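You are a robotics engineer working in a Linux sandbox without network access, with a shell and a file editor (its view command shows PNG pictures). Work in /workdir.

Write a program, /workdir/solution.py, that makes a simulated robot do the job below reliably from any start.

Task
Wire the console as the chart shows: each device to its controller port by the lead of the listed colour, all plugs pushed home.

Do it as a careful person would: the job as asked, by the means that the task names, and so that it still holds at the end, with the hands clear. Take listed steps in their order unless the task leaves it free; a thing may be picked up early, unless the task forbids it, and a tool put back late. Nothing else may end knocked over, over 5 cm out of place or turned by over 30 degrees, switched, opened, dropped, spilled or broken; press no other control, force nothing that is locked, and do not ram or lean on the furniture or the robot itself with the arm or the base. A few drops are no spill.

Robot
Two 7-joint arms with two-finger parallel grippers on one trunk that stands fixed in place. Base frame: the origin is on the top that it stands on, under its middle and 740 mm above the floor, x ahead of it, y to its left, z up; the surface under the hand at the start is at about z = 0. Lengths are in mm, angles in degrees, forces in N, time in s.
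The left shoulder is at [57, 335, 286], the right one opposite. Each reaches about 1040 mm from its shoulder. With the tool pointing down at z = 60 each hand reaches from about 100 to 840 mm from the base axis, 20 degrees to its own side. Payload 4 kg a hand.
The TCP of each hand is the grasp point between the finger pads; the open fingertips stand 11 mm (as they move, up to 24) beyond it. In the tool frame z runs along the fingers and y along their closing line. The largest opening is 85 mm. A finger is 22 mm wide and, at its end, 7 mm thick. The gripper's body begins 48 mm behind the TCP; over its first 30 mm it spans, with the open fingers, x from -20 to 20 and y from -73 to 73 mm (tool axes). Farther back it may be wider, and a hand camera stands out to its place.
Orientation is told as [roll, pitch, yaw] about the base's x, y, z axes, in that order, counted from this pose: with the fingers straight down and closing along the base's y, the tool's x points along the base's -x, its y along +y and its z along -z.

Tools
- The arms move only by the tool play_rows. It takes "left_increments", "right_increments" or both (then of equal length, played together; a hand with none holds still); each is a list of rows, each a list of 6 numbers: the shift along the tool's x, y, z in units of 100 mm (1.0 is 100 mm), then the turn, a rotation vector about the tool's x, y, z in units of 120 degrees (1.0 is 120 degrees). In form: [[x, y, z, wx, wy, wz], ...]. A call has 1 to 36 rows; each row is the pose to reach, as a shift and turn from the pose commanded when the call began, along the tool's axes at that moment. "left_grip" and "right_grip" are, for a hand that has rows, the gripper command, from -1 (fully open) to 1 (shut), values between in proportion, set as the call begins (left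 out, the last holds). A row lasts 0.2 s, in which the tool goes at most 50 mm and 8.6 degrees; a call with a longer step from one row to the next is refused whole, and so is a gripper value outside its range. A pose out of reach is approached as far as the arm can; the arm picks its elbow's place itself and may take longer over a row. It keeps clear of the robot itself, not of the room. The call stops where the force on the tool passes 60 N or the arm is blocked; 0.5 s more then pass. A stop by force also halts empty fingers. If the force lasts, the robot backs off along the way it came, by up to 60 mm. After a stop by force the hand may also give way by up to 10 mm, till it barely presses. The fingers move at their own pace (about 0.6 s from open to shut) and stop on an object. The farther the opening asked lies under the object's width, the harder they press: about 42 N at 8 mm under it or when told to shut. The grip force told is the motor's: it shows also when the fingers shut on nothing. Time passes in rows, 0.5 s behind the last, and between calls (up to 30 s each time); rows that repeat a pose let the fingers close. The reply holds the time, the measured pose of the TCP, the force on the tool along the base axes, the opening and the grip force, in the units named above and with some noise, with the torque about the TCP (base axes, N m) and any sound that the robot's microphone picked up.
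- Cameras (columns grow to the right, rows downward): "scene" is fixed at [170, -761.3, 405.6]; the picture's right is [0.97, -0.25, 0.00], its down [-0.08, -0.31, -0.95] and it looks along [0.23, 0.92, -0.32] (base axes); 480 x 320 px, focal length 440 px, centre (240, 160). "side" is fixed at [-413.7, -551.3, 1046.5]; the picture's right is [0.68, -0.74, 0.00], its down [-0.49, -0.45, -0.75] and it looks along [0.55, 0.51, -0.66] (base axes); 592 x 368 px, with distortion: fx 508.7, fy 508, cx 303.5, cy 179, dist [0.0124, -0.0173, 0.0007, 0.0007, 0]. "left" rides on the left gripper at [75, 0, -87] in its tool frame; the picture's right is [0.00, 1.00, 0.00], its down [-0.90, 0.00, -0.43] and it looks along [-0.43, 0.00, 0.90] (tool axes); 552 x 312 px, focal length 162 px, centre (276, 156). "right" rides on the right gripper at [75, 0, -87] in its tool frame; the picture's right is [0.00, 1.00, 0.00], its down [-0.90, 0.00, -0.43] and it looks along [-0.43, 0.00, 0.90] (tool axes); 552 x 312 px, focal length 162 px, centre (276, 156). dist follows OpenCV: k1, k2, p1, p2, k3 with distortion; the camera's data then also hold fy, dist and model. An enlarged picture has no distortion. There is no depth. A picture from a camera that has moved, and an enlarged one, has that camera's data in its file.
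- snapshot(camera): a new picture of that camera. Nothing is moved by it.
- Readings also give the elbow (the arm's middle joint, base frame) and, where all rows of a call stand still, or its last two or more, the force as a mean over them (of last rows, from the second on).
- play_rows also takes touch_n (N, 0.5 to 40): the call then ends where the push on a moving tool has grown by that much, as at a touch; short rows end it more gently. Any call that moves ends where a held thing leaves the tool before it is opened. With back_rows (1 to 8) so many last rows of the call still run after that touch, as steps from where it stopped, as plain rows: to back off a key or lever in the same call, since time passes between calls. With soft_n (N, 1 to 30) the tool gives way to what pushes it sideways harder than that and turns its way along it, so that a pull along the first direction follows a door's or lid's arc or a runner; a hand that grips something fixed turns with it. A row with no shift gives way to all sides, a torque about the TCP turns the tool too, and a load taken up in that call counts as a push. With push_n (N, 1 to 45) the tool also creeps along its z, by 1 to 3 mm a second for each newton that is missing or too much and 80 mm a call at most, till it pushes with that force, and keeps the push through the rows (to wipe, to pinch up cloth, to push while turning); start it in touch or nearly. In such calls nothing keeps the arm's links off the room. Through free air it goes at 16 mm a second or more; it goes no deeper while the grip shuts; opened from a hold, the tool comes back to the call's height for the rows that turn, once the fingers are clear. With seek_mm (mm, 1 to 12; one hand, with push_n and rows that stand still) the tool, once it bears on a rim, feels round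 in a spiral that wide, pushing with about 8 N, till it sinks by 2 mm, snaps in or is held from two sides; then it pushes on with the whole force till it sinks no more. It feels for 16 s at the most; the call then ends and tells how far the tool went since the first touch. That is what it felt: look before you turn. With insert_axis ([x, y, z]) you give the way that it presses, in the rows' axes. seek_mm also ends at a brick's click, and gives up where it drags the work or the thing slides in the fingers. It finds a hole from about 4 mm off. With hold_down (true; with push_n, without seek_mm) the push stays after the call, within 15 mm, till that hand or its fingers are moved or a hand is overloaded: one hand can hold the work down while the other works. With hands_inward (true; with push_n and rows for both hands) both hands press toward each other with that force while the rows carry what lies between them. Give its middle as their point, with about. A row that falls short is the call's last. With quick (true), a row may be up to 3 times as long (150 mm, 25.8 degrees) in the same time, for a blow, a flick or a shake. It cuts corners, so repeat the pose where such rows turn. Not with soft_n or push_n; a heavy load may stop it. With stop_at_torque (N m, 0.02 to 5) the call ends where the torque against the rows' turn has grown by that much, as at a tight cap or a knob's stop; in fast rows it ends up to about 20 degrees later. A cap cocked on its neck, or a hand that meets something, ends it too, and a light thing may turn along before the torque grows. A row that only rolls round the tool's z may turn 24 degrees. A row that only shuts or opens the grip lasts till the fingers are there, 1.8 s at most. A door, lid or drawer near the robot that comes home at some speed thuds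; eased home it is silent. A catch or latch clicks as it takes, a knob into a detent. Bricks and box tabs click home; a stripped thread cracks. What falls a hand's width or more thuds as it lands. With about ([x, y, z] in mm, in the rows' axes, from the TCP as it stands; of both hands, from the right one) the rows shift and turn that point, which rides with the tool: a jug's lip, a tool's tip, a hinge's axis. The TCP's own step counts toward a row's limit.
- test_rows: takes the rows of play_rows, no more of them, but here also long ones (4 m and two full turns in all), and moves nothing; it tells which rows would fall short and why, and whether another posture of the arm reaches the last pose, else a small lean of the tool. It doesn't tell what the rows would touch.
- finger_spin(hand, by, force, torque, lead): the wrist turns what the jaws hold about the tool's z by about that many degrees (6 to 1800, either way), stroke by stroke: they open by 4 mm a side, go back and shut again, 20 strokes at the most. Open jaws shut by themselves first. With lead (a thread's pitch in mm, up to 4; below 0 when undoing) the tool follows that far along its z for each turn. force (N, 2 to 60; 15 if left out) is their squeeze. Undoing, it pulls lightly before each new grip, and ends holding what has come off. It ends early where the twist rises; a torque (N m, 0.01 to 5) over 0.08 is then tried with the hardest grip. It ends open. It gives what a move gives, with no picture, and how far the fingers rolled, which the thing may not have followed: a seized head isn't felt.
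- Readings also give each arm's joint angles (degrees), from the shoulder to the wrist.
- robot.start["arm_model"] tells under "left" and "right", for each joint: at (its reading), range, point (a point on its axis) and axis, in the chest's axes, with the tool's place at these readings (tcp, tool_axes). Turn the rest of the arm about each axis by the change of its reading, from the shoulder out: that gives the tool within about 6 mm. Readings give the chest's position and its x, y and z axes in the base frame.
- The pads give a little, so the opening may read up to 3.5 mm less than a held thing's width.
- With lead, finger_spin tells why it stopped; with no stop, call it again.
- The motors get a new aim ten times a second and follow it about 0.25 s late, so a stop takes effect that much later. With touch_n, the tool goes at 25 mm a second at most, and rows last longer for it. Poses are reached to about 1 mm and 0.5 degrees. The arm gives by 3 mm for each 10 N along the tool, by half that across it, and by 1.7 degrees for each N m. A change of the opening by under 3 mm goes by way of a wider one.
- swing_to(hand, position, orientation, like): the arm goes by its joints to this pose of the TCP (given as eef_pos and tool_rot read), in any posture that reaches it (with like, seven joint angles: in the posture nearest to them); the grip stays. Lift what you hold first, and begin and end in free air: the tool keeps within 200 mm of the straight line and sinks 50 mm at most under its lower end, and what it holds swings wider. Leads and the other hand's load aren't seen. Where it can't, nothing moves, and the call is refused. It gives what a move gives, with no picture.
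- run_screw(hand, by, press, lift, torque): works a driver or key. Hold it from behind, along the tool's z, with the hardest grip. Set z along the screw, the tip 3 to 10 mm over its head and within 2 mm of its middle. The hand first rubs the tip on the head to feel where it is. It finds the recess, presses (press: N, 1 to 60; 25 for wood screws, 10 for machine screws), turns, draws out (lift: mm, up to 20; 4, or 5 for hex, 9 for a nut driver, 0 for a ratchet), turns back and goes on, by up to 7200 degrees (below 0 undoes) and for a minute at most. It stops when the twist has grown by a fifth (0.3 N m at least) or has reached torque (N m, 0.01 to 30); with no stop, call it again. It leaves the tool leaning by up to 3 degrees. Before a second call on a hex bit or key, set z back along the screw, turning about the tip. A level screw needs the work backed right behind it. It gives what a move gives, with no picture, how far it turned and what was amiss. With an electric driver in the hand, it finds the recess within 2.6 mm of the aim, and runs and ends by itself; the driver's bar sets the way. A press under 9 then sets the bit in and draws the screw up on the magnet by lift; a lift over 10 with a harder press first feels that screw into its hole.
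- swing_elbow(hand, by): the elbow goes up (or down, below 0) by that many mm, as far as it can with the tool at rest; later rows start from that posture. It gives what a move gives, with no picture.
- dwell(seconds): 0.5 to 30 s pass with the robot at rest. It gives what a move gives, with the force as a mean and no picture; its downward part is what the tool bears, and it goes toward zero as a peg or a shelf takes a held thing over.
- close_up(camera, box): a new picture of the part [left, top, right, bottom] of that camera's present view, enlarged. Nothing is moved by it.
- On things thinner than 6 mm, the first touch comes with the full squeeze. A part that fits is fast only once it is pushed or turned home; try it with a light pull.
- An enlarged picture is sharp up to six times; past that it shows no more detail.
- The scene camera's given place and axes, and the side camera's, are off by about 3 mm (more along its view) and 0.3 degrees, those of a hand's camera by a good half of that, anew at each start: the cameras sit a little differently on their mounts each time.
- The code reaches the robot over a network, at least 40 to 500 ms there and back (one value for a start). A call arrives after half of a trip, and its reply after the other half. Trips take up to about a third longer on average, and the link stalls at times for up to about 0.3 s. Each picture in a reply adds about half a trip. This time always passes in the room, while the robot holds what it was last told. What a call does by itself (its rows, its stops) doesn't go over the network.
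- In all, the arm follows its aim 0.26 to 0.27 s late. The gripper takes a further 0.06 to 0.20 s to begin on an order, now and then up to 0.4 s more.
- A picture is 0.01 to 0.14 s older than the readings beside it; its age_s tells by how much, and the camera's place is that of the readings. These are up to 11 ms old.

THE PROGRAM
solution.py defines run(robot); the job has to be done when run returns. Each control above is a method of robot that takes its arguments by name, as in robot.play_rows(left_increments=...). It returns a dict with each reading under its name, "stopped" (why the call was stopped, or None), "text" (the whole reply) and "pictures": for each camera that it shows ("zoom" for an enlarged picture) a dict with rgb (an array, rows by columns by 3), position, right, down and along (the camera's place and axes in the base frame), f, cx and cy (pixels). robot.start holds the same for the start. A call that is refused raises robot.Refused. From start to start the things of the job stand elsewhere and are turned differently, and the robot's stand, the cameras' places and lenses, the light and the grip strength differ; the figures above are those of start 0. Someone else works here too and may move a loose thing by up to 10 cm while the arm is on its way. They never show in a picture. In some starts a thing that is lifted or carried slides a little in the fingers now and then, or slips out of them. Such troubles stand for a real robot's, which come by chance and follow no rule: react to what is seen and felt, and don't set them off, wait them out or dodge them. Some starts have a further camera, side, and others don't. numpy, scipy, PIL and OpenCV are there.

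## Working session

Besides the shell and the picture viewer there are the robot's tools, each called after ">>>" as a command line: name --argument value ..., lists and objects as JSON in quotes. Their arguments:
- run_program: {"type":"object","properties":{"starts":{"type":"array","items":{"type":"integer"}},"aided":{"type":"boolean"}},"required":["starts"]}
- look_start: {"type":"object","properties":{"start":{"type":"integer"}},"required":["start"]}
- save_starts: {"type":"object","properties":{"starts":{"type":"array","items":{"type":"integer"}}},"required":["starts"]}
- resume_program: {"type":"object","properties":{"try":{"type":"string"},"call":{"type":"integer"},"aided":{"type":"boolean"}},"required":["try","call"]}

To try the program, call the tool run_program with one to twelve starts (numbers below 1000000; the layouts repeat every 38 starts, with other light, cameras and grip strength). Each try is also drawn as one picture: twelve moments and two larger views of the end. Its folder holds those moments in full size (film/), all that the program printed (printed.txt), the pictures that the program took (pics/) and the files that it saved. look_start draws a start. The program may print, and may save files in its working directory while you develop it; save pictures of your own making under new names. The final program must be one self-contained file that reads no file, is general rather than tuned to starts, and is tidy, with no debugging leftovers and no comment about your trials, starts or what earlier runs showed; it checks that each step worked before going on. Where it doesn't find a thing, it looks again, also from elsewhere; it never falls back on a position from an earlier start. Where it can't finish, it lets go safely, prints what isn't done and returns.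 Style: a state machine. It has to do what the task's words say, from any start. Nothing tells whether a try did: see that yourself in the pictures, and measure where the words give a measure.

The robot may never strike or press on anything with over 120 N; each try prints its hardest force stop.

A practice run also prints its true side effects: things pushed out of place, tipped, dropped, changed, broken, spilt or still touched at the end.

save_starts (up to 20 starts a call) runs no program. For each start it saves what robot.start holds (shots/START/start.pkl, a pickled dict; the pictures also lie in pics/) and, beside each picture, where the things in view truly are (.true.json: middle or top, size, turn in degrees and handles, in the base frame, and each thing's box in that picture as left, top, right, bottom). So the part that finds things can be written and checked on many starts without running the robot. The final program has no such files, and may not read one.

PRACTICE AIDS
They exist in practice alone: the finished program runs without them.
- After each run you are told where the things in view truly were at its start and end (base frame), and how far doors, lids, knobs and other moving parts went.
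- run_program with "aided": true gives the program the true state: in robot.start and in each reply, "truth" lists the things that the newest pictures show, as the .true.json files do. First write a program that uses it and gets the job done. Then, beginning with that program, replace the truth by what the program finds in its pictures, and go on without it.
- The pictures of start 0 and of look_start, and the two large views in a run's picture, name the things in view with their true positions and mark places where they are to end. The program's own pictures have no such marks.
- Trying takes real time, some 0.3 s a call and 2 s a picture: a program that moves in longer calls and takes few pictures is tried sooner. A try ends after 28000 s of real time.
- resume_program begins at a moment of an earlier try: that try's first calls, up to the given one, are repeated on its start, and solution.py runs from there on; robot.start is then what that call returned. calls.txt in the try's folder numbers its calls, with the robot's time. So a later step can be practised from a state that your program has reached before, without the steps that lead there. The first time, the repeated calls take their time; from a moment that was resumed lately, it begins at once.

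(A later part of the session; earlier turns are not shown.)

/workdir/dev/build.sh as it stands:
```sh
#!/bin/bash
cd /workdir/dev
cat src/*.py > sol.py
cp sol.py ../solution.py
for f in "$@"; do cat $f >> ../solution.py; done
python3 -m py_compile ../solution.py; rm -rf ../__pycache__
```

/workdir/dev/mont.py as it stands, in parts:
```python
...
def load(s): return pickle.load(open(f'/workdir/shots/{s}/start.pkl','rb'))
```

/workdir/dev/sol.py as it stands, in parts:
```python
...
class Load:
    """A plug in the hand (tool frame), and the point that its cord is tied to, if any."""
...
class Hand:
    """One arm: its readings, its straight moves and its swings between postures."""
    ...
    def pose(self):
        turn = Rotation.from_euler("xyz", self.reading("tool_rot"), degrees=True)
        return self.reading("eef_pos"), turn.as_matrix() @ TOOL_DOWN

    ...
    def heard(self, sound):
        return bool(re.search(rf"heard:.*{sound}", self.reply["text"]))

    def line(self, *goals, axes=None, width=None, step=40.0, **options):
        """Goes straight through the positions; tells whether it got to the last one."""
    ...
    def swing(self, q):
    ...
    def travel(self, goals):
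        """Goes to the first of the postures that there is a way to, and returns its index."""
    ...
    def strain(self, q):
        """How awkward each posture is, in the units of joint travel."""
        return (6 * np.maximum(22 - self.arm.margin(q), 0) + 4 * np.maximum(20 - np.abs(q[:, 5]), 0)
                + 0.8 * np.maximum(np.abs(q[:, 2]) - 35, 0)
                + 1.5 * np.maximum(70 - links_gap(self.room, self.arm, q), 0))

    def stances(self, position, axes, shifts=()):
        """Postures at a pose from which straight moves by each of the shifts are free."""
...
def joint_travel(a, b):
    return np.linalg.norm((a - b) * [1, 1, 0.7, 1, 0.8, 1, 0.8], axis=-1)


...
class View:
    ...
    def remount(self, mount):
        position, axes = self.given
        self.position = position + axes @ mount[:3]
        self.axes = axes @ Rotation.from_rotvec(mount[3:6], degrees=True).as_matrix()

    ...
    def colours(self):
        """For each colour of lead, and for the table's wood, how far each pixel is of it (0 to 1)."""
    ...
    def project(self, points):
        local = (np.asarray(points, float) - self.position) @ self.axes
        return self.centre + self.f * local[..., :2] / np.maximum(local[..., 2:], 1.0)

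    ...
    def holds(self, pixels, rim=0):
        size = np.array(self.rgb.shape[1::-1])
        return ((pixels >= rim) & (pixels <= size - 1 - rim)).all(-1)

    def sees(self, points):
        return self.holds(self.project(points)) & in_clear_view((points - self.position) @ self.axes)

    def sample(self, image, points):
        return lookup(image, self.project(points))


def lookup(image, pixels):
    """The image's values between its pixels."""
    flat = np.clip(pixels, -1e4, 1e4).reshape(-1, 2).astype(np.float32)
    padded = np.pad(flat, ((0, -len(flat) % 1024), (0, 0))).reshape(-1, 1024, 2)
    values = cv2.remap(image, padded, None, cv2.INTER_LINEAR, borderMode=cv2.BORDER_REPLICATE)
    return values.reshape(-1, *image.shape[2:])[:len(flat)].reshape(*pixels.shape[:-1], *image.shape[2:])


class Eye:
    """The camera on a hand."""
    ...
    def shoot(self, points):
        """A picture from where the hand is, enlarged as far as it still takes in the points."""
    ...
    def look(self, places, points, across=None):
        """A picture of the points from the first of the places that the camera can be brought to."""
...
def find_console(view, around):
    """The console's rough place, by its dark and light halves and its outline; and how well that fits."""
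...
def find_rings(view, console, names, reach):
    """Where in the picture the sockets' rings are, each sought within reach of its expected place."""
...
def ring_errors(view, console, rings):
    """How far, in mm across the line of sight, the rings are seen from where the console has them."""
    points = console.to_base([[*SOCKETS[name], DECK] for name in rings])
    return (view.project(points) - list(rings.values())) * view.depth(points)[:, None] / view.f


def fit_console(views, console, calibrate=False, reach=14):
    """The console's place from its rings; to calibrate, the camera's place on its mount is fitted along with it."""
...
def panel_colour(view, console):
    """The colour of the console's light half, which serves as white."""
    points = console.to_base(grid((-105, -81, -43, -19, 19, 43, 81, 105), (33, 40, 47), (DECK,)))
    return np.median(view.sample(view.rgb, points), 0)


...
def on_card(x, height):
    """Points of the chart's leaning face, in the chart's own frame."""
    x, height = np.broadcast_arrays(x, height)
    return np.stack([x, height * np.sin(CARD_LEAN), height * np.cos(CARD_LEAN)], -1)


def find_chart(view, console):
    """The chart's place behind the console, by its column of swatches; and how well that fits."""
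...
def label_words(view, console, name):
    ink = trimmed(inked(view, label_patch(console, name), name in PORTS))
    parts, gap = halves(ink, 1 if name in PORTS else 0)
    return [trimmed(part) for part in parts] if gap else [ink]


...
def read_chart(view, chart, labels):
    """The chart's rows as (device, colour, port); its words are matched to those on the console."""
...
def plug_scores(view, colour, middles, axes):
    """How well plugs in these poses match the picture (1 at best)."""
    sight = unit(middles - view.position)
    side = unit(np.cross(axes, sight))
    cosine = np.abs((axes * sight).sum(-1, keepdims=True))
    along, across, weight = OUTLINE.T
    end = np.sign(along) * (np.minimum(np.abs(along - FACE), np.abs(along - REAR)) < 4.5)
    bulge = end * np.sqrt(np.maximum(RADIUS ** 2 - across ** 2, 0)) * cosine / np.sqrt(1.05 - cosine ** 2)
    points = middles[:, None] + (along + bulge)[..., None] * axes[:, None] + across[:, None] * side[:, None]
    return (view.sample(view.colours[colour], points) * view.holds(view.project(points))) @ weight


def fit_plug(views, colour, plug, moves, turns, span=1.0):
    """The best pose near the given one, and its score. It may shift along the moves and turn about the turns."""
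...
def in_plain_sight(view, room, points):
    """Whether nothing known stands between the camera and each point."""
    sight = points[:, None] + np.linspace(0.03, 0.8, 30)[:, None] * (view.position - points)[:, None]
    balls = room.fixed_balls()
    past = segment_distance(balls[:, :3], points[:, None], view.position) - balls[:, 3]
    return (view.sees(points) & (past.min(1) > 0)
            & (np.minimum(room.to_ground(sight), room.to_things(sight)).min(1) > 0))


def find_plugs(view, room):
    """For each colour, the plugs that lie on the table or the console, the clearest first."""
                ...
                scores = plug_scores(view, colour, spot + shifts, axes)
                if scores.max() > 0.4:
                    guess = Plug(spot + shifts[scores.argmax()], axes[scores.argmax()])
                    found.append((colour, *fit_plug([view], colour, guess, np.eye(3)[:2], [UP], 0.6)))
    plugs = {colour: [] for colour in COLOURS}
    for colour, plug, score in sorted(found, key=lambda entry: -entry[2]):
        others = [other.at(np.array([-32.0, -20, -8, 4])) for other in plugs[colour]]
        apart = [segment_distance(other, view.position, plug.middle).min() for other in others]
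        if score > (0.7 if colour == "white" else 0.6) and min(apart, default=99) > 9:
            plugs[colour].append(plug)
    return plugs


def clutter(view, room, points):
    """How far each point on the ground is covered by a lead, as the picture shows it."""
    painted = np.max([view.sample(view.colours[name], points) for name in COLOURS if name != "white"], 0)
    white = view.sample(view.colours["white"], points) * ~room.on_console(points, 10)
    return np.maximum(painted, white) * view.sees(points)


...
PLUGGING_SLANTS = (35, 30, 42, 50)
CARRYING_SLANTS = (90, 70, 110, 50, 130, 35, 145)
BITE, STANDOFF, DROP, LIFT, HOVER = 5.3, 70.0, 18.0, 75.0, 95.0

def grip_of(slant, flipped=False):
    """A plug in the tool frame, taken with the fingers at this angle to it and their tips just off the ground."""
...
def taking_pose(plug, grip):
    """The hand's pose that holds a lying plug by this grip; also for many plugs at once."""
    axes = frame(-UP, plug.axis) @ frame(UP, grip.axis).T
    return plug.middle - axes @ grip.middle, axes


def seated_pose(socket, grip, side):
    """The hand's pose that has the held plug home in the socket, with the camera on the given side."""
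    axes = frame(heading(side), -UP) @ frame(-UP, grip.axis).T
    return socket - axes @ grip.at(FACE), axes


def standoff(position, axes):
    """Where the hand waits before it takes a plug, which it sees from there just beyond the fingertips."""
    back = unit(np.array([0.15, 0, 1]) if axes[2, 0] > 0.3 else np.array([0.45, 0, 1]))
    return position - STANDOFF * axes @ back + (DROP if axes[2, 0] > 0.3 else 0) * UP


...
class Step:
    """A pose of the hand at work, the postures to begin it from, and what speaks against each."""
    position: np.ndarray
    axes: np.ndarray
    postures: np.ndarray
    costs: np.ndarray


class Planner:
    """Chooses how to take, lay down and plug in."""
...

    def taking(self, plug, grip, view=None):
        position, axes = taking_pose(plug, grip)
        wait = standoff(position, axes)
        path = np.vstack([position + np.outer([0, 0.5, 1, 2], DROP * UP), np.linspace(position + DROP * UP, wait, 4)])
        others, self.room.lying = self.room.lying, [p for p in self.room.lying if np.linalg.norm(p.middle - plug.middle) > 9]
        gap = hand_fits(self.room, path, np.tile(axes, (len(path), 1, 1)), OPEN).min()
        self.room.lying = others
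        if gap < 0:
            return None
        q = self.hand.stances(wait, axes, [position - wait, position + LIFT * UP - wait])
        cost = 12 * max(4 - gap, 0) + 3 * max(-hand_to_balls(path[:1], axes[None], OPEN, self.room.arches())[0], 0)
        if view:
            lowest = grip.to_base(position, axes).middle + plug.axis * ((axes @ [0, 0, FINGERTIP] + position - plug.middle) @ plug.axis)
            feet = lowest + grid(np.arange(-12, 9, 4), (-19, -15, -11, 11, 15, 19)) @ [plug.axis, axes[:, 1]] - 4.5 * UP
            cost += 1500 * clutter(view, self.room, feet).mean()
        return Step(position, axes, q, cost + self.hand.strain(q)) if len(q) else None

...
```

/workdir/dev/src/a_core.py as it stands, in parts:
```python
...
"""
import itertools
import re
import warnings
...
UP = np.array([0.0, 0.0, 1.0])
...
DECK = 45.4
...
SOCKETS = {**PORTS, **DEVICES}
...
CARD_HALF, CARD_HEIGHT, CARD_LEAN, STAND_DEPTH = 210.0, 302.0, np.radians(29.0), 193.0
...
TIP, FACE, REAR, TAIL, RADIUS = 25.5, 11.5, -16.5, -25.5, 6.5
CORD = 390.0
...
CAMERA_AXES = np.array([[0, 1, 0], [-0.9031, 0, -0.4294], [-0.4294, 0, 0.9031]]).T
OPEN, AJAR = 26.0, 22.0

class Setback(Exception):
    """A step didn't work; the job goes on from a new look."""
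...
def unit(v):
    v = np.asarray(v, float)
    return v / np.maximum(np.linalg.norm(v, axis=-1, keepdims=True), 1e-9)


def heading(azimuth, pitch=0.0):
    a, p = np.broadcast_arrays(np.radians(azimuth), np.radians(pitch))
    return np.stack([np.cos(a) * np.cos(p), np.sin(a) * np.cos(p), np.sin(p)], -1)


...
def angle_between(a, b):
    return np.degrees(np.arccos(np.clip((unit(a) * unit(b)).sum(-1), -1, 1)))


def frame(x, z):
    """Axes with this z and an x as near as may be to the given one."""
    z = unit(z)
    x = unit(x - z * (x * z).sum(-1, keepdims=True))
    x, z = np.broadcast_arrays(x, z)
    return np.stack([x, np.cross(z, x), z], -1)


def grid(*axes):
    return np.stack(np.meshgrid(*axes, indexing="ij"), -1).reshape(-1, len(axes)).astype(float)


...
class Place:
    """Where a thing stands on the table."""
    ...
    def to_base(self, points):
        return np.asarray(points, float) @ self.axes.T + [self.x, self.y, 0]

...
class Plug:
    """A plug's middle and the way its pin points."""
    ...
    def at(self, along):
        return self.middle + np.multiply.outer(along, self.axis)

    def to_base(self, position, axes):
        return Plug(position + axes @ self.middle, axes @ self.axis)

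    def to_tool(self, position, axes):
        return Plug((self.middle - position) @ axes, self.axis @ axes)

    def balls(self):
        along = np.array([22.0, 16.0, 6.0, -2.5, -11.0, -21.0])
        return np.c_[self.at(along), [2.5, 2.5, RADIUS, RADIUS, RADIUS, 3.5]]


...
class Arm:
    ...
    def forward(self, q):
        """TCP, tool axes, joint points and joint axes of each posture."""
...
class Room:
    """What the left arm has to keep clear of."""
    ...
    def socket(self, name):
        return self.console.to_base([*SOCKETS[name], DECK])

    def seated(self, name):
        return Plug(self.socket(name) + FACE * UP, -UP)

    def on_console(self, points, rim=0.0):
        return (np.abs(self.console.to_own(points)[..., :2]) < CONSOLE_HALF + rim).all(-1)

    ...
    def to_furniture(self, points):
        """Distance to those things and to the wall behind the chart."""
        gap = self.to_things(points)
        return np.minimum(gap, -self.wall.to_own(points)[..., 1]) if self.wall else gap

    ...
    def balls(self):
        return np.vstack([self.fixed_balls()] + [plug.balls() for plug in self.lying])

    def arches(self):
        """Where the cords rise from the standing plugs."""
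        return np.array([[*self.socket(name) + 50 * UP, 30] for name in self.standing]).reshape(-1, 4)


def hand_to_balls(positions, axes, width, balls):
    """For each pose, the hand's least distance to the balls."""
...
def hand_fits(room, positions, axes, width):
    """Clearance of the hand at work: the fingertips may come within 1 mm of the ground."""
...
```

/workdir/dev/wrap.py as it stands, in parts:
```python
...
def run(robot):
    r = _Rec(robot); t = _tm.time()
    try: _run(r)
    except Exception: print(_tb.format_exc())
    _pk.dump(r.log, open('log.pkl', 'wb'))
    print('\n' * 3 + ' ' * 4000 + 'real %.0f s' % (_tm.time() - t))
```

View /workdir/view/a.png

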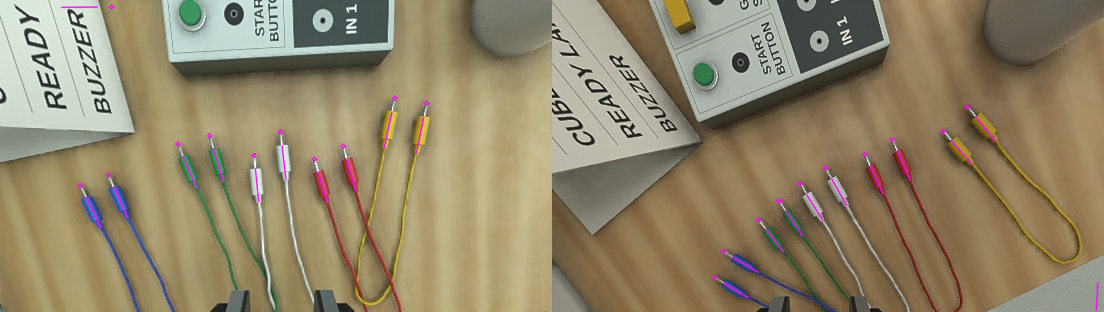

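```bash
cd /workdir/dev; python3 - <<'EOF'
s=open('src/f_plugs.py').read()
s=s.replace('''    return (view.sample(view.colours[colour], points) * view.holds(view.project(points))) @ weight
''','''    pixels = view.project(points)
    return np.where(view.holds(pixels), lookup(view.colours[colour], pixels), 0.5) @ weight
''')
s=s.replace("np.linspace(0.03, 0.8, 30)[:, None]","np.linspace(0, 0.9, 30)[:, None] ** 2")
s=s.replace('''        if score > (0.7 if colour == "white" else 0.6) and min(apart, default=99) > 9:''','''        if (score > (0.7 if colour == "white" else 0.6) and min(apart, default=99) > 9
                and in_plain_sight(view, room, plug.middle[None])[0]):''')
open('src/f_plugs.py','w').write(s)
s=open('src/a_core.py').read()
s=s.replace("OPEN, AJAR = 26.0, 22.0","OPEN, AJAR = 26.0, 20.0")
s=s.replace("[plug.balls() for plug in self.lying])","[plug.balls() - [0, 0, 0, 2] for plug in self.lying])")
open('src/a_core.py','w').write(s)
s=open('src/g_plan.py').read()
s=s.replace('''    """A pose of the hand at work, the postures to begin it from, and what speaks against each."""
    position: np.ndarray
    axes: np.ndarray
    postures: np.ndarray
    costs: np.ndarray
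''','''    """A way for the hand to work: its pose and opening, its grip, and the posture to begin from."""
    position: np.ndarray
    axes: np.ndarray
    width: float
    grip: Plug
    posture: np.ndarray
    cost: float

    @property
    def plug(self):
        return self.grip.to_base(self.position, self.axes)


def best_of(steps, count=12):
    return sorted(steps, key=lambda step: step.cost)[:count]
''')
i=s.index('    def taking(self')
s=s[:i]+'''    def room_to_take(self, plug, grip):
        """The opening with which the hand fits around a lying plug, and the clearance it has then."""
        position, axes = taking_pose(plug, grip)
        above = position + DROP * UP
        path = np.vstack([position + np.outer([0, 0.5, 2], DROP * UP), np.linspace(above, standoff(position, axes), 4)])
        room = copy.copy(self.room)
        room.lying = [other for other in room.lying if np.linalg.norm(other.middle - plug.middle) > 9]
        wide, narrow = (hand_fits(room, path, np.tile(axes, (len(path), 1, 1)), width).min() for width in (OPEN, AJAR))
        return (OPEN, wide) if wide > min(3, narrow - 1) else (AJAR, narrow - 1)

    def takings(self, plug, grip, view=None):
        """The ways to take a lying plug by this grip."""
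        position, axes = taking_pose(plug, grip)
        width, gap = self.room_to_take(plug, grip)
        if gap < 0:
            return []
        wait = standoff(position, axes)
        q = self.hand.stances(wait, axes, [position - wait, position + LIFT * UP - wait])
        cost = 15 * max(4 - gap, 0) + 3 * max(-hand_to_balls(position[None], axes[None], width, self.room.arches())[0], 0)
        if view:
            tips = grid(np.arange(-12, 5, 4), np.outer((-1, 1), (10, width / 2 + 2, width / 2 + 7)).ravel())
            feet = plug.middle + tips @ [plug.axis, axes[:, 1]] - 4.5 * UP
            cost += 1500 * clutter(view, self.room, feet).mean()
        return self.steps(position, axes, width, grip, q, cost)

    def steps(self, position, axes, width, grip, postures, cost):
        strains = self.hand.strain(postures) if len(postures) else []
        return [Step(position, axes, width, grip, q, cost + strain) for q, strain in zip(postures, strains)]

    def pluggings(self, name, grip, cord_way):
        """The ways to bring a held plug home; its cord leaves on the side away from the camera."""
        steps = []
        for side in np.arange(0, 360, 15) + self.room.console.yaw:
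            position, axes = seated_pose(self.room.socket(name), grip, side)
            gap = self.room_to_plug(position, axes)
            if gap > 1:
                q = self.hand.stances(position + HOVER * UP, axes, [-HOVER * UP, -HOVER * UP - BACK * axes[:, 2]])
                brush = max(-hand_to_balls(position[None], axes[None], AJAR, self.room.arches())[0], 0)
                cost = 15 * max(4 - gap, 0) + 3 * brush + 0.008 * angle_between(-heading(side), cord_way) ** 2
                steps += self.steps(position, axes, AJAR, grip, q, cost)
        return steps

    def room_to_plug(self, position, axes):
        path = position + np.vstack([np.outer([0, 15, 30, 50, HOVER], UP), np.outer([-20, -BACK], axes[:, 2])])
        return hand_fits(self.room, path, np.tile(axes, (len(path), 1, 1)), AJAR + 2).min()

    def from_here(self, steps, weight=1.0):
        """The best of the steps, counting the way to them."""
        for step in steps:
            step.cost += weight * joint_travel(step.posture, self.hand.joints)
        return best_of(steps)

    def direct(self, plugs, name, view, cord_way):
        """The best ways to take one of the plugs so that it can be plugged in."""
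        steps = []
        for slant in PLUGGING_SLANTS:
            grip = grip_of(slant)
            takings = [step for plug in plugs for step in self.takings(plug, grip, view)]
            ends = self.pluggings(name, grip, cord_way) if takings else []
            postures, costs = np.array([end.posture for end in ends]), np.array([end.cost for end in ends])
            for step in takings if ends else ():
                step.cost += (joint_travel(step.posture, postures) + costs).min() + 5 * abs(slant - PLUGGING_SLANTS[0])
                steps.append(step)
            if min((step.cost for step in steps), default=np.inf) < 220:
                break
        return self.from_here(steps, 0.3)

    def aside(self, plugs, view):
        """The best ways to take one of the plugs only to lay it down elsewhere."""
        steps = []
        for plug, slant, flipped in itertools.product(plugs, CARRYING_SLANTS, (False, True)):
            for step in self.takings(plug, grip_of(slant, flipped), view):
                step.cost += 2 * abs(slant - 90)
                steps.append(step)
        return self.from_here(steps, 0.3)

    def layings(self, grip, views, anchor, origin):
        """The best ways to lay the held plug on bare table so that it can be taken at a slant."""
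        room = self.room
        spots = room.console.to_base(grid(np.arange(-420, 331, 25), np.arange(-300, 301, 25), (RADIUS,)))
        spots = spots[~room.on_console(spots, 30) & (room.to_furniture(spots) > 50)]
        patches = spots[:, None] + np.vstack([r * heading(np.arange(0, 360, 20)) for r in (10, 22, 34)]) - 5 * UP
        bare = np.max([view.sample(view.colours["wood"], patches) * view.sees(patches) for view in views], 0).mean(1)
        azimuths = np.arange(0, 360, 30)
        plugs = Plug(spots[bare > 0.7].repeat(len(azimuths), 0), np.tile(heading(azimuths), ((bare > 0.7).sum(), 1)))
        costs = (900 * (1 - bare[bare > 0.7].repeat(len(azimuths))) + 0.5 * angle_between(plugs.axis, origin.axis)
                 + 0.5 * np.linalg.norm(plugs.middle - origin.middle, axis=1))
        if anchor is not None:
            stretch = np.linalg.norm((plugs.at(TAIL - 35) - anchor)[:, :2], axis=1)
            costs += np.where(stretch < 0.75 * CORD, 6 * np.maximum(stretch - 0.55 * CORD, 0), np.inf)
        retake = grip_of(PLUGGING_SLANTS[0])
        steps, places = [], 0
        for batch in np.array_split(np.argsort(costs)[:np.isfinite(costs).sum()], 20):
            some = Plug(plugs.middle[batch], plugs.axis[batch])
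            for k in batch[hand_fits(room, *taking_pose(some, retake), OPEN + 16) > 3] if len(batch) else ():
                plug = Plug(plugs.middle[k], plugs.axis[k])
                later = self.takings(plug, retake)
                for step in self.takings(plug, grip) if len(later) > 2 else ():
                    step.cost += costs[k] + best_of(later)[0].cost
                    steps.append(step)
                places += bool(steps) and np.allclose(steps[-1].plug.middle, plug.middle)
                if places > 12:
                    return self.from_here(steps)
        return self.from_here(steps)
'''
s=s.replace("BITE, STANDOFF, DROP, LIFT, HOVER = 5.3, 70.0, 18.0, 75.0, 95.0","BITE, STANDOFF, DROP, LIFT, HOVER, BACK = 5.3, 70.0, 18.0, 75.0, 95.0, 45.0")
open('src/g_plan.py','w').write(s)
s=open('src/a_core.py').read()
s=s.replace("import itertools\n","import copy\nimport itertools\n")
open('src/a_core.py','w').write(s)
EOF
cat > src/h_job.py <<'EOF'


# ---------------------------------------------------------------- the job

def around(point, half, heights=(0.0,)):
    """The corners and middle of a level square about a point, at each height over it."""
    return point + grid((-half, 0, half), (-half, 0, half), heights)


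class Job:
    """The state machine. Each state is a method that does one step, checks it and returns the next state."""
    SETBACKS = 30

    def __init__(self, robot):
        self.robot, self.room = robot, Room()
        self.hand = Hand(robot, "left", self.room)
        self.eye = Eye(robot, self.hand)
        self.planner = Planner(self.room, self.hand)
        self.leads = {}
        self.last_seen = {}
        self.views = []
        self.colour = self.socket = self.step = None
        self.setbacks = 0

    def run(self):
        state = self.make_room
        while state:
            try:
                state = state()
            except Setback as setback:
                print(f"Setback in '{state.__name__}': {setback}.")
                self.setbacks += 1
                state = self.recover if self.setbacks < self.SETBACKS else None

    @property
    def anchor(self):
        """Where the cord of the present lead is tied by a plug that is home."""
        names = [name for name in self.leads[self.colour] if name in self.room.standing]
        return self.room.seated(names[0]).at(TAIL) if names else None

    @property
    def cord_way(self):
        return -self.room.console.axes[:, 0]

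    # ---- getting to know the place

    def make_room(self):
        """Raises both hands and draws the right arm back."""
        right = Hand(self.robot, "right", self.room)
        right.line(right.pose[0] * [1, 1, 0] + 430 * UP)
        right.swing(np.array([0, -30, 0, 100, 0, 95, right.joints[6]]))
        joints, own = right.arm.forward(right.joints)[2][0], self.hand.arm.shoulder
        self.room.posts += [(joints[0] * [1, 1, 0], joints[1], 55), (joints[1], joints[3], 55), (joints[3], joints[5], 55),
                            (joints[5], right.pose[0], 100), (own * [1, 1, 0], own, 50)]
        self.hand.line(self.hand.pose[0] * [1, 1, 0] + 430 * UP, width=OPEN)
        return self.seek_console

    def seek_console(self):
        for x, y in ((330, 90), (300, -120), (350, 300), (230, 60)):
            view = self.eye.look([np.array([x, y, z]) for z in (560.0, 500.0)], around(np.array([x, y, 0.0]), 300))
            console, score = find_console(view, (x, y))
            if score > 0.5:
                self.room.console = fit_console([view], console)[0]
                self.eye.white = panel_colour(view, self.room.console)
                return self.seek_chart
        raise Setback("the console isn't found")

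    def seek_chart(self):
        console = self.room.console
        behind = console.to_base(grid((-260, 0, 260), (130, 230), (0,)))
        points = np.vstack([behind, behind + console.axes[:, 1] * 110 + 200 * UP])
        for x, y, z in np.roll([(0, -50, 470), (-100, 0, 470), (80, -90, 450)], -self.setbacks, 0):
            view = self.eye.look([console.to_base([x, y, z]), console.to_base([x - 60, y, z + 30])], points)
            chart, score = find_chart(view, console)
            if score > 0.4:
                self.chart_view = self.eye.shoot(chart.to_base(on_card(*grid((-220, 220), (0, 245)).T)))
                self.room.chart = chart = find_chart(self.chart_view, console)[0]
                self.room.wall = self.room.wall or Place(*chart.to_base([0, STAND_DEPTH + 35, 0])[:2], chart.yaw)
                return self.study_console
        raise Setback("the chart isn't found")

    def study_console(self):
        """Looks at the console from all sides: that tells how the camera sits. Reads the chart by its labels."""
        console = self.room.console
        rings = console.to_base(grid((-150, 0, 150), (-80, 55), (DECK,)))
        views, labels = [], {}
        for place, turned in (((120, -90, 270), 0), ((0, -20, 300), 0), ((0, -20, 300), 1), ((-190, -20, 250), 0)):
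            places = [console.to_base(np.add(place, shift)) for shift in ((0, 0, 0), (-50, 0, 0), (-50, -30, 50))]
            views.append(self.eye.look(places, rings, -views[-1].axes[:, 0] if turned else None))
            if len(views) == 2:
                near = [self.eye.shoot(console.to_base(grid(xs, (-80, 30), (DECK,)))) for xs in ((-158, 5), (-32, 158))]
        self.room.console, self.eye.mount = fit_console(views, console, calibrate=True)
        self.eye.white = panel_colour(views[1], self.room.console)
        for view in near:
            view.remount(self.eye.mount)
        for name, (x, _) in SOCKETS.items():
            labels[name] = label_words(near[x >= 0], self.room.console, name)
        rows = read_chart(self.chart_view, self.room.chart, labels)
        print("The chart says:", "; ".join(f"{device} to {port} by {colour}" for device, colour, port in rows))
        self.leads = {colour: sorted((device, port), key=SOCKETS.get) for device, colour, port in rows}
        return self.choose

    # ---- one plug after the other

    def choose(self):
        """Picks the next socket: the leads go in from the end of the console at which they lie."""
        open_ends = [(SOCKETS[names[1]][0], colour, name) for colour, names in self.leads.items()
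                     for name in names if name not in self.room.standing]
        if not open_ends:
            return self.inspect
        _, self.colour, self.socket = min(open_ends, key=lambda end: end[0])
        return self.find_plug

    def lookouts(self):
        """Where to look for a plug, the likeliest first: (camera places, points to take in)."""
        console = self.room.console
        if self.colour in self.last_seen:
            spot = self.last_seen[self.colour] * [1, 1, 0]
            if self.anchor is not None:
                spot += 50 * unit((self.anchor - spot) * [1, 1, 0])
            yield [spot + [x, 0, 330] for x in (0, 80, -80, 160)], around(spot, 140)
        for x, y, half in ((-270, 0, (110, 290)), (-270, -170, (200, 160)), (-270, 190, (200, 160)),
                           (0, -40, (220, 190)), (-480, 0, (130, 290)), (240, -40, (130, 220))):
            points = console.to_base(grid((x - half[0], x, x + half[0]), (y - half[1], y, y + half[1]), (0,)))
            yield [console.to_base([x + dx, y + dy, 380]) for dx, dy in ((0, 0), (0, 80), (0, -80), (-90, 0))], points

    def find_plug(self):
        for places, points in self.lookouts():
            try:
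                view = self.eye.look(places, points)
            except Setback:
                continue
            plugs = self.note_plugs(view)
            self.views = self.views[-3:] + [view]
            if plugs:
                self.last_seen[self.colour] = np.mean([plug.middle for plug in plugs], 0)
                self.plugs = plugs
                return self.approach
        raise Setback(f"no loose {self.colour} plug is found")

    def note_plugs(self, view):
        """Brings the list of lying plugs up to date, and returns those of the present lead."""
        found = find_plugs(view, self.room)
        self.room.lying = [plug for plug in self.room.lying if not view.sees(plug.middle)] + sum(found.values(), [])
        return found[self.colour][:2 if self.anchor is None else 1]

    def approach(self):
        view = self.views[-1]
        steps = self.planner.direct(self.plugs, self.socket, view, self.cord_way)
        self.direct = bool(steps)
        steps = steps or self.planner.aside(self.plugs, view)
        if not steps:
            raise Setback(f"the hand has no room at the {self.colour} plug")
        self.step = steps[self.hand.travel([step.posture for step in steps])]
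        print(f"Taking a {self.colour} plug at {np.round(self.step.plug.middle)}, slant {angle_between(self.step.grip.axis, UP):.0f}.")
        return self.take

    def take(self):
        """Looks at the plug from near, and grips it if it still lies there."""
        hand, step = self.hand, self.step
        view = self.eye.shoot(around(step.plug.middle, 40))
        plug, score = fit_plug([view], self.colour, step.plug, np.eye(3)[:2], [UP], 1.3)
        print("   near", round(score, 2), np.round(plug.middle - step.plug.middle, 1), np.round(angle_between(plug.axis, step.plug.axis)))
        if score < 0.6:
            raise Setback(f"the {self.colour} plug isn't where it was seen")
        position, axes = taking_pose(plug, step.grip)
        if not hand.line(position + DROP * UP, axes=axes, width=step.width, step=25):
            raise Setback("the hand was stopped on its way to the plug")
        hand.line(position, touch_n=6, step=3)
        if hand.pose[0][2] - position[2] > 2.5:
            raise Setback("the fingers came down on something")
        hand.grip(0)
        if not 10.5 < hand.width < 15:
            raise Setback(f"the fingers closed to {hand.width:.0f} mm, not on a plug")
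        held = plug.to_tool(*hand.pose)
        held = Plug(held.middle * [1, 0, 1], unit(held.axis * [1, 0, 1]))
        hand.load = Load(held, self.anchor)
        self.room.lying = [other for other in self.room.lying if np.linalg.norm(other.middle - plug.middle) > 12]
        self.held_view()
        hand.line(hand.aim[0] + LIFT * UP, step=25)
        self.check_grip()
        return self.carry if self.direct else self.lay_down

    def held_view(self, also=np.zeros((0, 3))):
        plug = self.hand.load.plug.to_base(*self.hand.pose)
        view = self.eye.shoot(np.vstack([around(plug.at(s), 9, (-9, 9)) for s in (TIP, TAIL - 8)] + [also]))
        axes = self.hand.pose[1]
        fitted, score = fit_plug([view], self.colour, plug, axes.T[[0, 2]], axes.T[[1]], 0.7)
        print("   held", round(score, 2), np.round((fitted.at(TIP) - plug.at(TIP)) @ frame(view.axes[:, 1], plug.axis), 1), np.round(angle_between(plug.axis, fitted.axis), 1))
        return view

    def check_grip(self):
        if self.hand.width < 10.5:
            self.hand.load = None
            raise Setback(f"the {self.colour} plug slipped out of the fingers")

    def lay_down(self):
        hand = self.hand
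        steps = self.planner.layings(self.step.grip, self.views, self.anchor, self.step.plug)
        if not steps:
            raise Setback("there is no place to lay the plug")
        step = steps[hand.travel([step.posture for step in steps])]
        self.check_grip()
        hand.line(step.position + DROP * UP, step=25)
        hand.line(step.position + 0.3 * UP, touch_n=4, step=3)
        hand.grip(step.width)
        hand.load = None
        hand.line(hand.aim[0] + LIFT * UP, step=25)
        self.last_seen[self.colour] = step.plug.middle
        return self.find_plug

    def carry(self):
        hand = self.hand
        steps = self.planner.from_here(self.planner.pluggings(self.socket, hand.load.plug, self.cord_way))
        self.step = steps[hand.travel([step.posture for step in steps])]
        self.check_grip()
        return self.aim

    def aim(self):
        hand, room = self.hand, self.room
        view = self.held_view(around(room.socket(self.socket), 45))
        rings = find_rings(view, room.console, [name for name in SOCKETS if name not in room.standing], 8)
        if rings:
            print("   rings", list(rings), np.round(ring_errors(view, room.console, rings).mean(0), 2))
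        position = self.step.position
        if not hand.line(position + 22 * UP, step=20):
            raise Setback("the hand was stopped on its way to the socket")
        self.check_grip()
        view = self.held_view(around(room.socket(self.socket), 13))
        rings = find_rings(view, room.console, [self.socket], 5)
        if rings:
            print("   ring", np.round(ring_errors(view, room.console, rings).mean(0), 2))
        return self.push

    def depth(self):
        return DECK - self.hand.load.plug.to_base(*self.hand.pose).at(TIP)[2]

    def push(self):
        hand, position = self.hand, self.step.position
        hand.line(position, touch_n=4, step=2)
        print("   touch at", round(self.depth(), 1))
        snapped = hand.heard("snap")
        if self.depth() < 3:
            self.held_view(around(self.room.socket(self.socket), 13))
            hand.line(hand.aim[0], hand.aim[0], push_n=20, seek_mm=5, insert_axis=hand.load.plug.axis.tolist())
        else:
            for extra in (3, 6, 9):
                hand.line(position - extra * UP, touch_n=25, step=2)
                snapped |= hand.heard("snap")
                if snapped:
                    break
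        snapped |= hand.heard("snap")
        print("   depth", round(self.depth(), 1), snapped)
        if not snapped:
            hand.line(position + HOVER * UP, step=20)
            raise Setback(f"the plug didn't go home in {self.socket}")
        return self.let_go

    def let_go(self):
        hand = self.hand
        hand.aim = hand.pose
        hand.grip(AJAR + 2)
        hand.load = None
        hand.line(hand.aim[0] - BACK * hand.aim[1][:, 2], step=20)
        plug = self.room.seated(self.socket)
        view = self.eye.shoot(around(plug.middle, 20, (-20, 35)))
        fitted, score = fit_plug([view], self.colour, plug, [UP], [], 1.0)
        print("   standing", round(score, 2), np.round(fitted.middle[2] - plug.middle[2], 1))
        self.room.standing[self.socket] = self.colour
        hand.line(hand.aim[0] + 70 * UP, step=25)
        print(f"The {self.colour} plug is home in {self.socket}.")
        return self.choose

    def inspect(self):
        console = self.room.console
        for place in ((0, -230, 260), (0, -20, 380), (-260, -60, 260)):
            self.eye.look([console.to_base(np.add(place, shift)) for shift in ((0, 0, 0), (-50, 40, 30))], console.to_base(grid((-170, 170), (-70, 70), (DECK, 100))))
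        return None

    def recover(self):
        hand = self.hand
        if self.setbacks > 5:
            return None
        if hand.load:
            return self.lay_down
        if hand.pose[0][2] < 130:
            hand.line(hand.pose[0] + 8 * UP, width=OPEN, step=2)
            hand.line(hand.pose[0] + LIFT * UP, step=25)
        return self.choose if self.leads else self.seek_console


def run(robot):
    Job(robot).run()
EOF
python3 - <<'EOF'
s=open('wrap.py').read()
s=s.replace("print('\\n' * 3 + ' ' * 4000 + 'real %.0f s' % (_tm.time() - t))","print('\\n' * 4000 + 'real %.0f s' % (_tm.time() - t))")
open('wrap.py','w').write(s)
EOF
./build.sh wrap.py; python3 -m pyflakes sol.py 2>/dev/null | head
```

```text
(no output)
```

>>> run_program --starts '[1,6,10,13]' --aided true

```text
start 1: the program ran to its end; ended at 428 s after 236 calls; force stops 0; side effects: none; picture: runs/010_start1/film.png
truly, at the start (base frame, mm): green lead middle [395.0, 304.0, 2.0]; green plug middle [386.0, 185.0, 7.0], turned -6.0 degrees; green plug middle [421.0, 188.0, 7.0], turned 2.0 degrees; yellow lead middle [158.0, 297.0, 2.0]; yellow plug middle [104.0, 192.0, 7.0], turned -27.0 degrees; yellow plug middle [137.0, 180.0, 7.0], turned -53.0 degrees; blue lead middle [542.0, 300.0, 2.0]; blue plug middle [527.0, 181.0, 7.0], turned -175.0 degrees; blue plug middle [562.0, 182.0, 7.0], turned -6.0 degrees; white lead middle [339.0, 307.0, 2.0]; white plug middle [316.0, 191.0, 7.0], turned -162.0 degrees; white plug middle [351.0, 188.0, 7.0], turned -10.0 degrees; red lead middle [281.0, 311.0, 2.0]; red plug middle [240.0, 198.0, 7.0], turned -106.0 degrees; red plug middle [274.0, 191.0, 7.0], turned -15.0 degrees; wiring console middle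 [297.0, -37.0, 32.0], turned -94.0 degrees
truly, at the end (base frame, mm): green lead middle [289.0, 44.0, 75.0]; green plug middle [264.0, 62.0, 58.0], turned 3.0 degrees; green plug middle [346.0, 84.0, 58.0], turned 67.0 degrees; yellow lead middle [282.0, 74.0, 92.0]; yellow plug middle [259.0, -12.0, 58.0], turned -11.0 degrees; yellow plug middle [341.0, 22.0, 58.0], turned 42.0 degrees; blue lead middle [357.0, 175.0, 42.0]; blue plug middle [267.0, 99.0, 58.0], turned 86.0 degrees; blue plug middle [527.0, 166.0, 7.0], turned -91.0 degrees; white lead middle [339.0, 307.0, 2.0]; white plug middle [316.0, 191.0, 7.0], turned -167.0 degrees; white plug middle [351.0, 189.0, 7.0], turned -178.0 degrees; red lead middle [281.0, 311.0, 2.0]; red plug middle [240.0, 198.0, 7.0], turned 180.0 degrees; red plug middle [274.0, 191.0, 7.0], turned -31.0 degrees; wiring console middle [297.0, -37.0, 32.0], turned -94.0 degrees
truly, parts that move: door lever turns from 0 (shut) to 40 (open) degrees: -0 at the start, -0 to -0 on the way, -0 at the end
















































































































































































































































































































































































































































































































































































































































































































































































































































































































































































































































































































































































































































































































































































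








































































































































































































































































































































































































































































































































































































































































































































































































































































































































































































































































































































































































real 581 s

start 6: the program ran to its end; ended at 419 s after 209 calls; force stops 0; side effects: green lead b is still touched; picture: runs/010_start6/film.png
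truly, at the start (base frame, mm): green lead middle [449.0, 473.0, 2.0]; green plug middle [437.0, 354.0, 7.0], turned -133.0 degrees; green plug middle [472.0, 356.0, 7.0], turned -2.0 degrees; yellow lead middle [172.0, 493.0, 2.0]; yellow plug middle [178.0, 374.0, 7.0], turned 3.0 degrees; yellow plug middle [213.0, 381.0, 7.0], turned -23.0 degrees; blue lead middle [530.0, 507.0, 2.0]; blue plug middle [528.0, 387.0, 7.0], turned -169.0 degrees; blue plug middle [562.0, 392.0, 7.0], turned 0.0 degrees; white lead middle [385.0, 507.0, 2.0]; white plug middle [369.0, 389.0, 7.0], turned -136.0 degrees; white plug middle [403.0, 390.0, 7.0], turned -4.0 degrees; red lead middle [281.0, 484.0, 2.0]; red plug middle [295.0, 365.0, 7.0], turned -141.0 degrees; red plug middle [329.0, 375.0, 7.0], turned 12.0 degrees; wiring console middle [353.0, 117.0, 32.0], turned -81.0 degrees
truly, at the end (base frame, mm): green lead middle [344.0, 338.0, 64.0]; green plug middle [374.0, 246.0, 58.0], turned 81.0 degrees; green plug middle [450.0, 329.0, 82.0], turned -144.0 degrees; yellow lead middle [172.0, 493.0, 2.0]; yellow plug middle [178.0, 374.0, 7.0], turned 3.0 degrees; yellow plug middle [213.0, 381.0, 7.0], turned -23.0 degrees; blue lead middle [530.0, 507.0, 2.0]; blue plug middle [528.0, 387.0, 7.0], turned -169.0 degrees; blue plug middle [562.0, 392.0, 7.0], turned 0.0 degrees; white lead middle [388.0, 506.0, 2.0]; white plug middle [368.0, 389.0, 7.0], turned -59.0 degrees; white plug middle [409.0, 387.0, 7.0], turned -1.0 degrees; red lead middle [281.0, 484.0, 2.0]; red plug middle [293.0, 365.0, 7.0], turned 4.0 degrees; red plug middle [329.0, 375.0, 7.0], turned 7.0 degrees; wiring console middle [353.0, 117.0, 32.0], turned -81.0 degrees






























































































































































































































































































































































































































































































































































































































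


























































































































































































































































































































































































































































































































































































































































































































































































































































































































































































































































































































































































































































































































































































































































































































































































































































































































































































































































































































































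real 506 s

start 10: the program ran to its end; ended at 467 s after 240 calls; force stops 0; side effects: none; picture: runs/010_start10/film.png
truly, at the start (base frame, mm): green lead middle [574.0, 209.0, 2.0]; green plug middle [478.0, 138.0, 7.0], turned 179.0 degrees; green plug middle [502.0, 113.0, 7.0], turned -50.0 degrees; yellow lead middle [385.0, 414.0, 2.0]; yellow plug middle [314.0, 319.0, 7.0], turned -36.0 degrees; yellow plug middle [345.0, 302.0, 7.0], turned -62.0 degrees; blue lead middle [652.0, 100.0, 2.0]; blue plug middle [565.0, 19.0, 7.0], turned 145.0 degrees; blue plug middle [592.0, -3.0, 7.0], turned -46.0 degrees; white lead middle [516.0, 254.0, 2.0]; white plug middle [420.0, 183.0, 7.0], turned -109.0 degrees; white plug middle [445.0, 158.0, 7.0], turned -50.0 degrees; red lead middle [470.0, 343.0, 2.0]; red plug middle [385.0, 258.0, 7.0], turned 167.0 degrees; red plug middle [413.0, 238.0, 7.0], turned -40.0 degrees; wiring console middle [271.0, 40.0, 32.0], turned -138.0 degrees
truly, at the end (base frame, mm): green lead middle [388.0, 166.0, 55.0]; green plug middle [390.0, 93.0, 58.0], turned 33.0 degrees; green plug middle [317.0, 134.0, 58.0], turned 83.0 degrees; yellow lead middle [354.0, 121.0, 81.0]; yellow plug middle [262.0, 85.0, 59.0], turned 6.0 degrees; yellow plug middle [344.0, 52.0, 58.0], turned 29.0 degrees; blue lead middle [357.0, 69.0, 96.0]; blue plug middle [344.0, 159.0, 58.0], turned -24.0 degrees; blue plug middle [298.0, 10.0, 58.0], turned 135.0 degrees; white lead middle [516.0, 254.0, 2.0]; white plug middle [424.0, 180.0, 7.0], turned -58.0 degrees; white plug middle [435.0, 169.0, 7.0], turned -58.0 degrees; red lead middle [474.0, 341.0, 2.0]; red plug middle [385.0, 258.0, 7.0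], turned -48.0 degrees; red plug middle [415.0, 240.0, 7.0], turned -56.0 degrees; wiring console middle [271.0, 40.0, 32.0], turned -138.0 degrees











































































































































































































































































































































































































































































































































































































































































































































































































































































































































































































































































































































































































































































































































































































































































































































































































































































































































































































































































































































































































































































































































































































































































































































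













































































































































































































































real 705 s

start 13: the program ran to its end; ended at 489 s after 255 calls; force stops 0; side effects: blue lead a is still touched; picture: runs/010_start13/film.png
truly, at the start (base frame, mm): green lead middle [458.0, 397.0, 2.0]; green plug middle [440.0, 279.0, 7.0], turned -15.0 degrees; green plug middle [474.0, 279.0, 7.0], turned -4.0 degrees; yellow lead middle [217.0, 414.0, 2.0]; yellow plug middle [180.0, 300.0, 7.0], turned -18.0 degrees; yellow plug middle [214.0, 295.0, 7.0], turned -44.0 degrees; blue lead middle [502.0, 369.0, 4.0]; blue plug middle [546.0, 257.0, 7.0], turned -152.0 degrees; blue plug middle [574.0, 275.0, 7.0], turned -147.0 degrees; white lead middle [398.0, 389.0, 2.0]; white plug middle [366.0, 274.0, 7.0], turned -147.0 degrees; white plug middle [400.0, 269.0, 7.0], turned -12.0 degrees; red lead middle [323.0, 428.0, 2.0]; red plug middle [285.0, 315.0, 7.0], turned -166.0 degrees; red plug middle [320.0, 309.0, 7.0], turned -14.0 degrees; wiring console middle [347.0, 8.0, 32.0], turned -102.0 degrees
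truly, at the end (base frame, mm): green lead middle [361.0, 177.0, 56.0]; green plug middle [412.0, 121.0, 58.0], turned 59.0 degrees; green plug middle [328.0, 110.0, 58.0], turned 122.0 degrees; yellow lead middle [363.0, 121.0, 80.0]; yellow plug middle [313.0, 38.0, 58.0], turned 4.0 degrees; yellow plug middle [399.0, 61.0, 58.0], turned 66.0 degrees; blue lead middle [300.0, 170.0, 104.0]; blue plug middle [335.0, 146.0, 154.0], turned -147.0 degrees; blue plug middle [421.0, 226.0, 8.0], turned -72.0 degrees; white lead middle [398.0, 389.0, 2.0]; white plug middle [364.0, 276.0, 7.0], turned -14.0 degrees; white plug middle [400.0, 269.0, 7.0], turned -137.0 degrees; red lead middle [323.0, 428.0, 2.0]; red plug middle [285.0, 315.0, 7.0], turned -49.0 degrees; red plug middle [320.0, 309.0, 7.0], turned -12.0 degrees; wiring console middle [347.0, 8.0, 32.0], turned -102.0 degrees























































































































































































































































































































































































































































































































































































































































































































































































































































































































































































































































































































































































































































































































































































































































































































































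

































































































































































































































































































































































































































































































































































































































































































































































































































































































































































































































real 977 s
```

```bash
cd /workdir; ls; ls dev dev/src runs | head -120; wc -l dev/src/*.py
```

```text
dev
pics
runs
shots
solution.py
start0
view
dev:
base.py
build.sh
exp1.py
exp2.py
feas.py
gather.py
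kin.py
lib.py
meas.py
meas2.py
meas3.py
meas4.py
meas5.py
mont.py
showlog.py
showpics.py
sol.py
src
t_cal.py
t_ch.py
t_col.py
t_con.py
t_pl.py
t_plan.py
t_x.py
wrap.py

dev/src:
a_core.py
b_motion.py
c_view.py
d_console.py
e_chart.py
f_plugs.py
g_plan.py
h_job.py

runs:
003_start7
004_start6
005_start14
006_start6
007_start6
008_start0
008_start10
008_start12
009_start1
009_start11
009_start13
009_start15
009_start18
009_start3
009_start4
009_start6
009_start7
009_start9
010_start1
010_start10
010_start13
010_start6
  340 dev/src/a_core.py
  184 dev/src/b_motion.py
  105 dev/src/c_view.py
   94 dev/src/d_console.py
  102 dev/src/e_chart.py
   90 dev/src/f_plugs.py
  170 dev/src/g_plan.py
  293 dev/src/h_job.py
 1378 total
```

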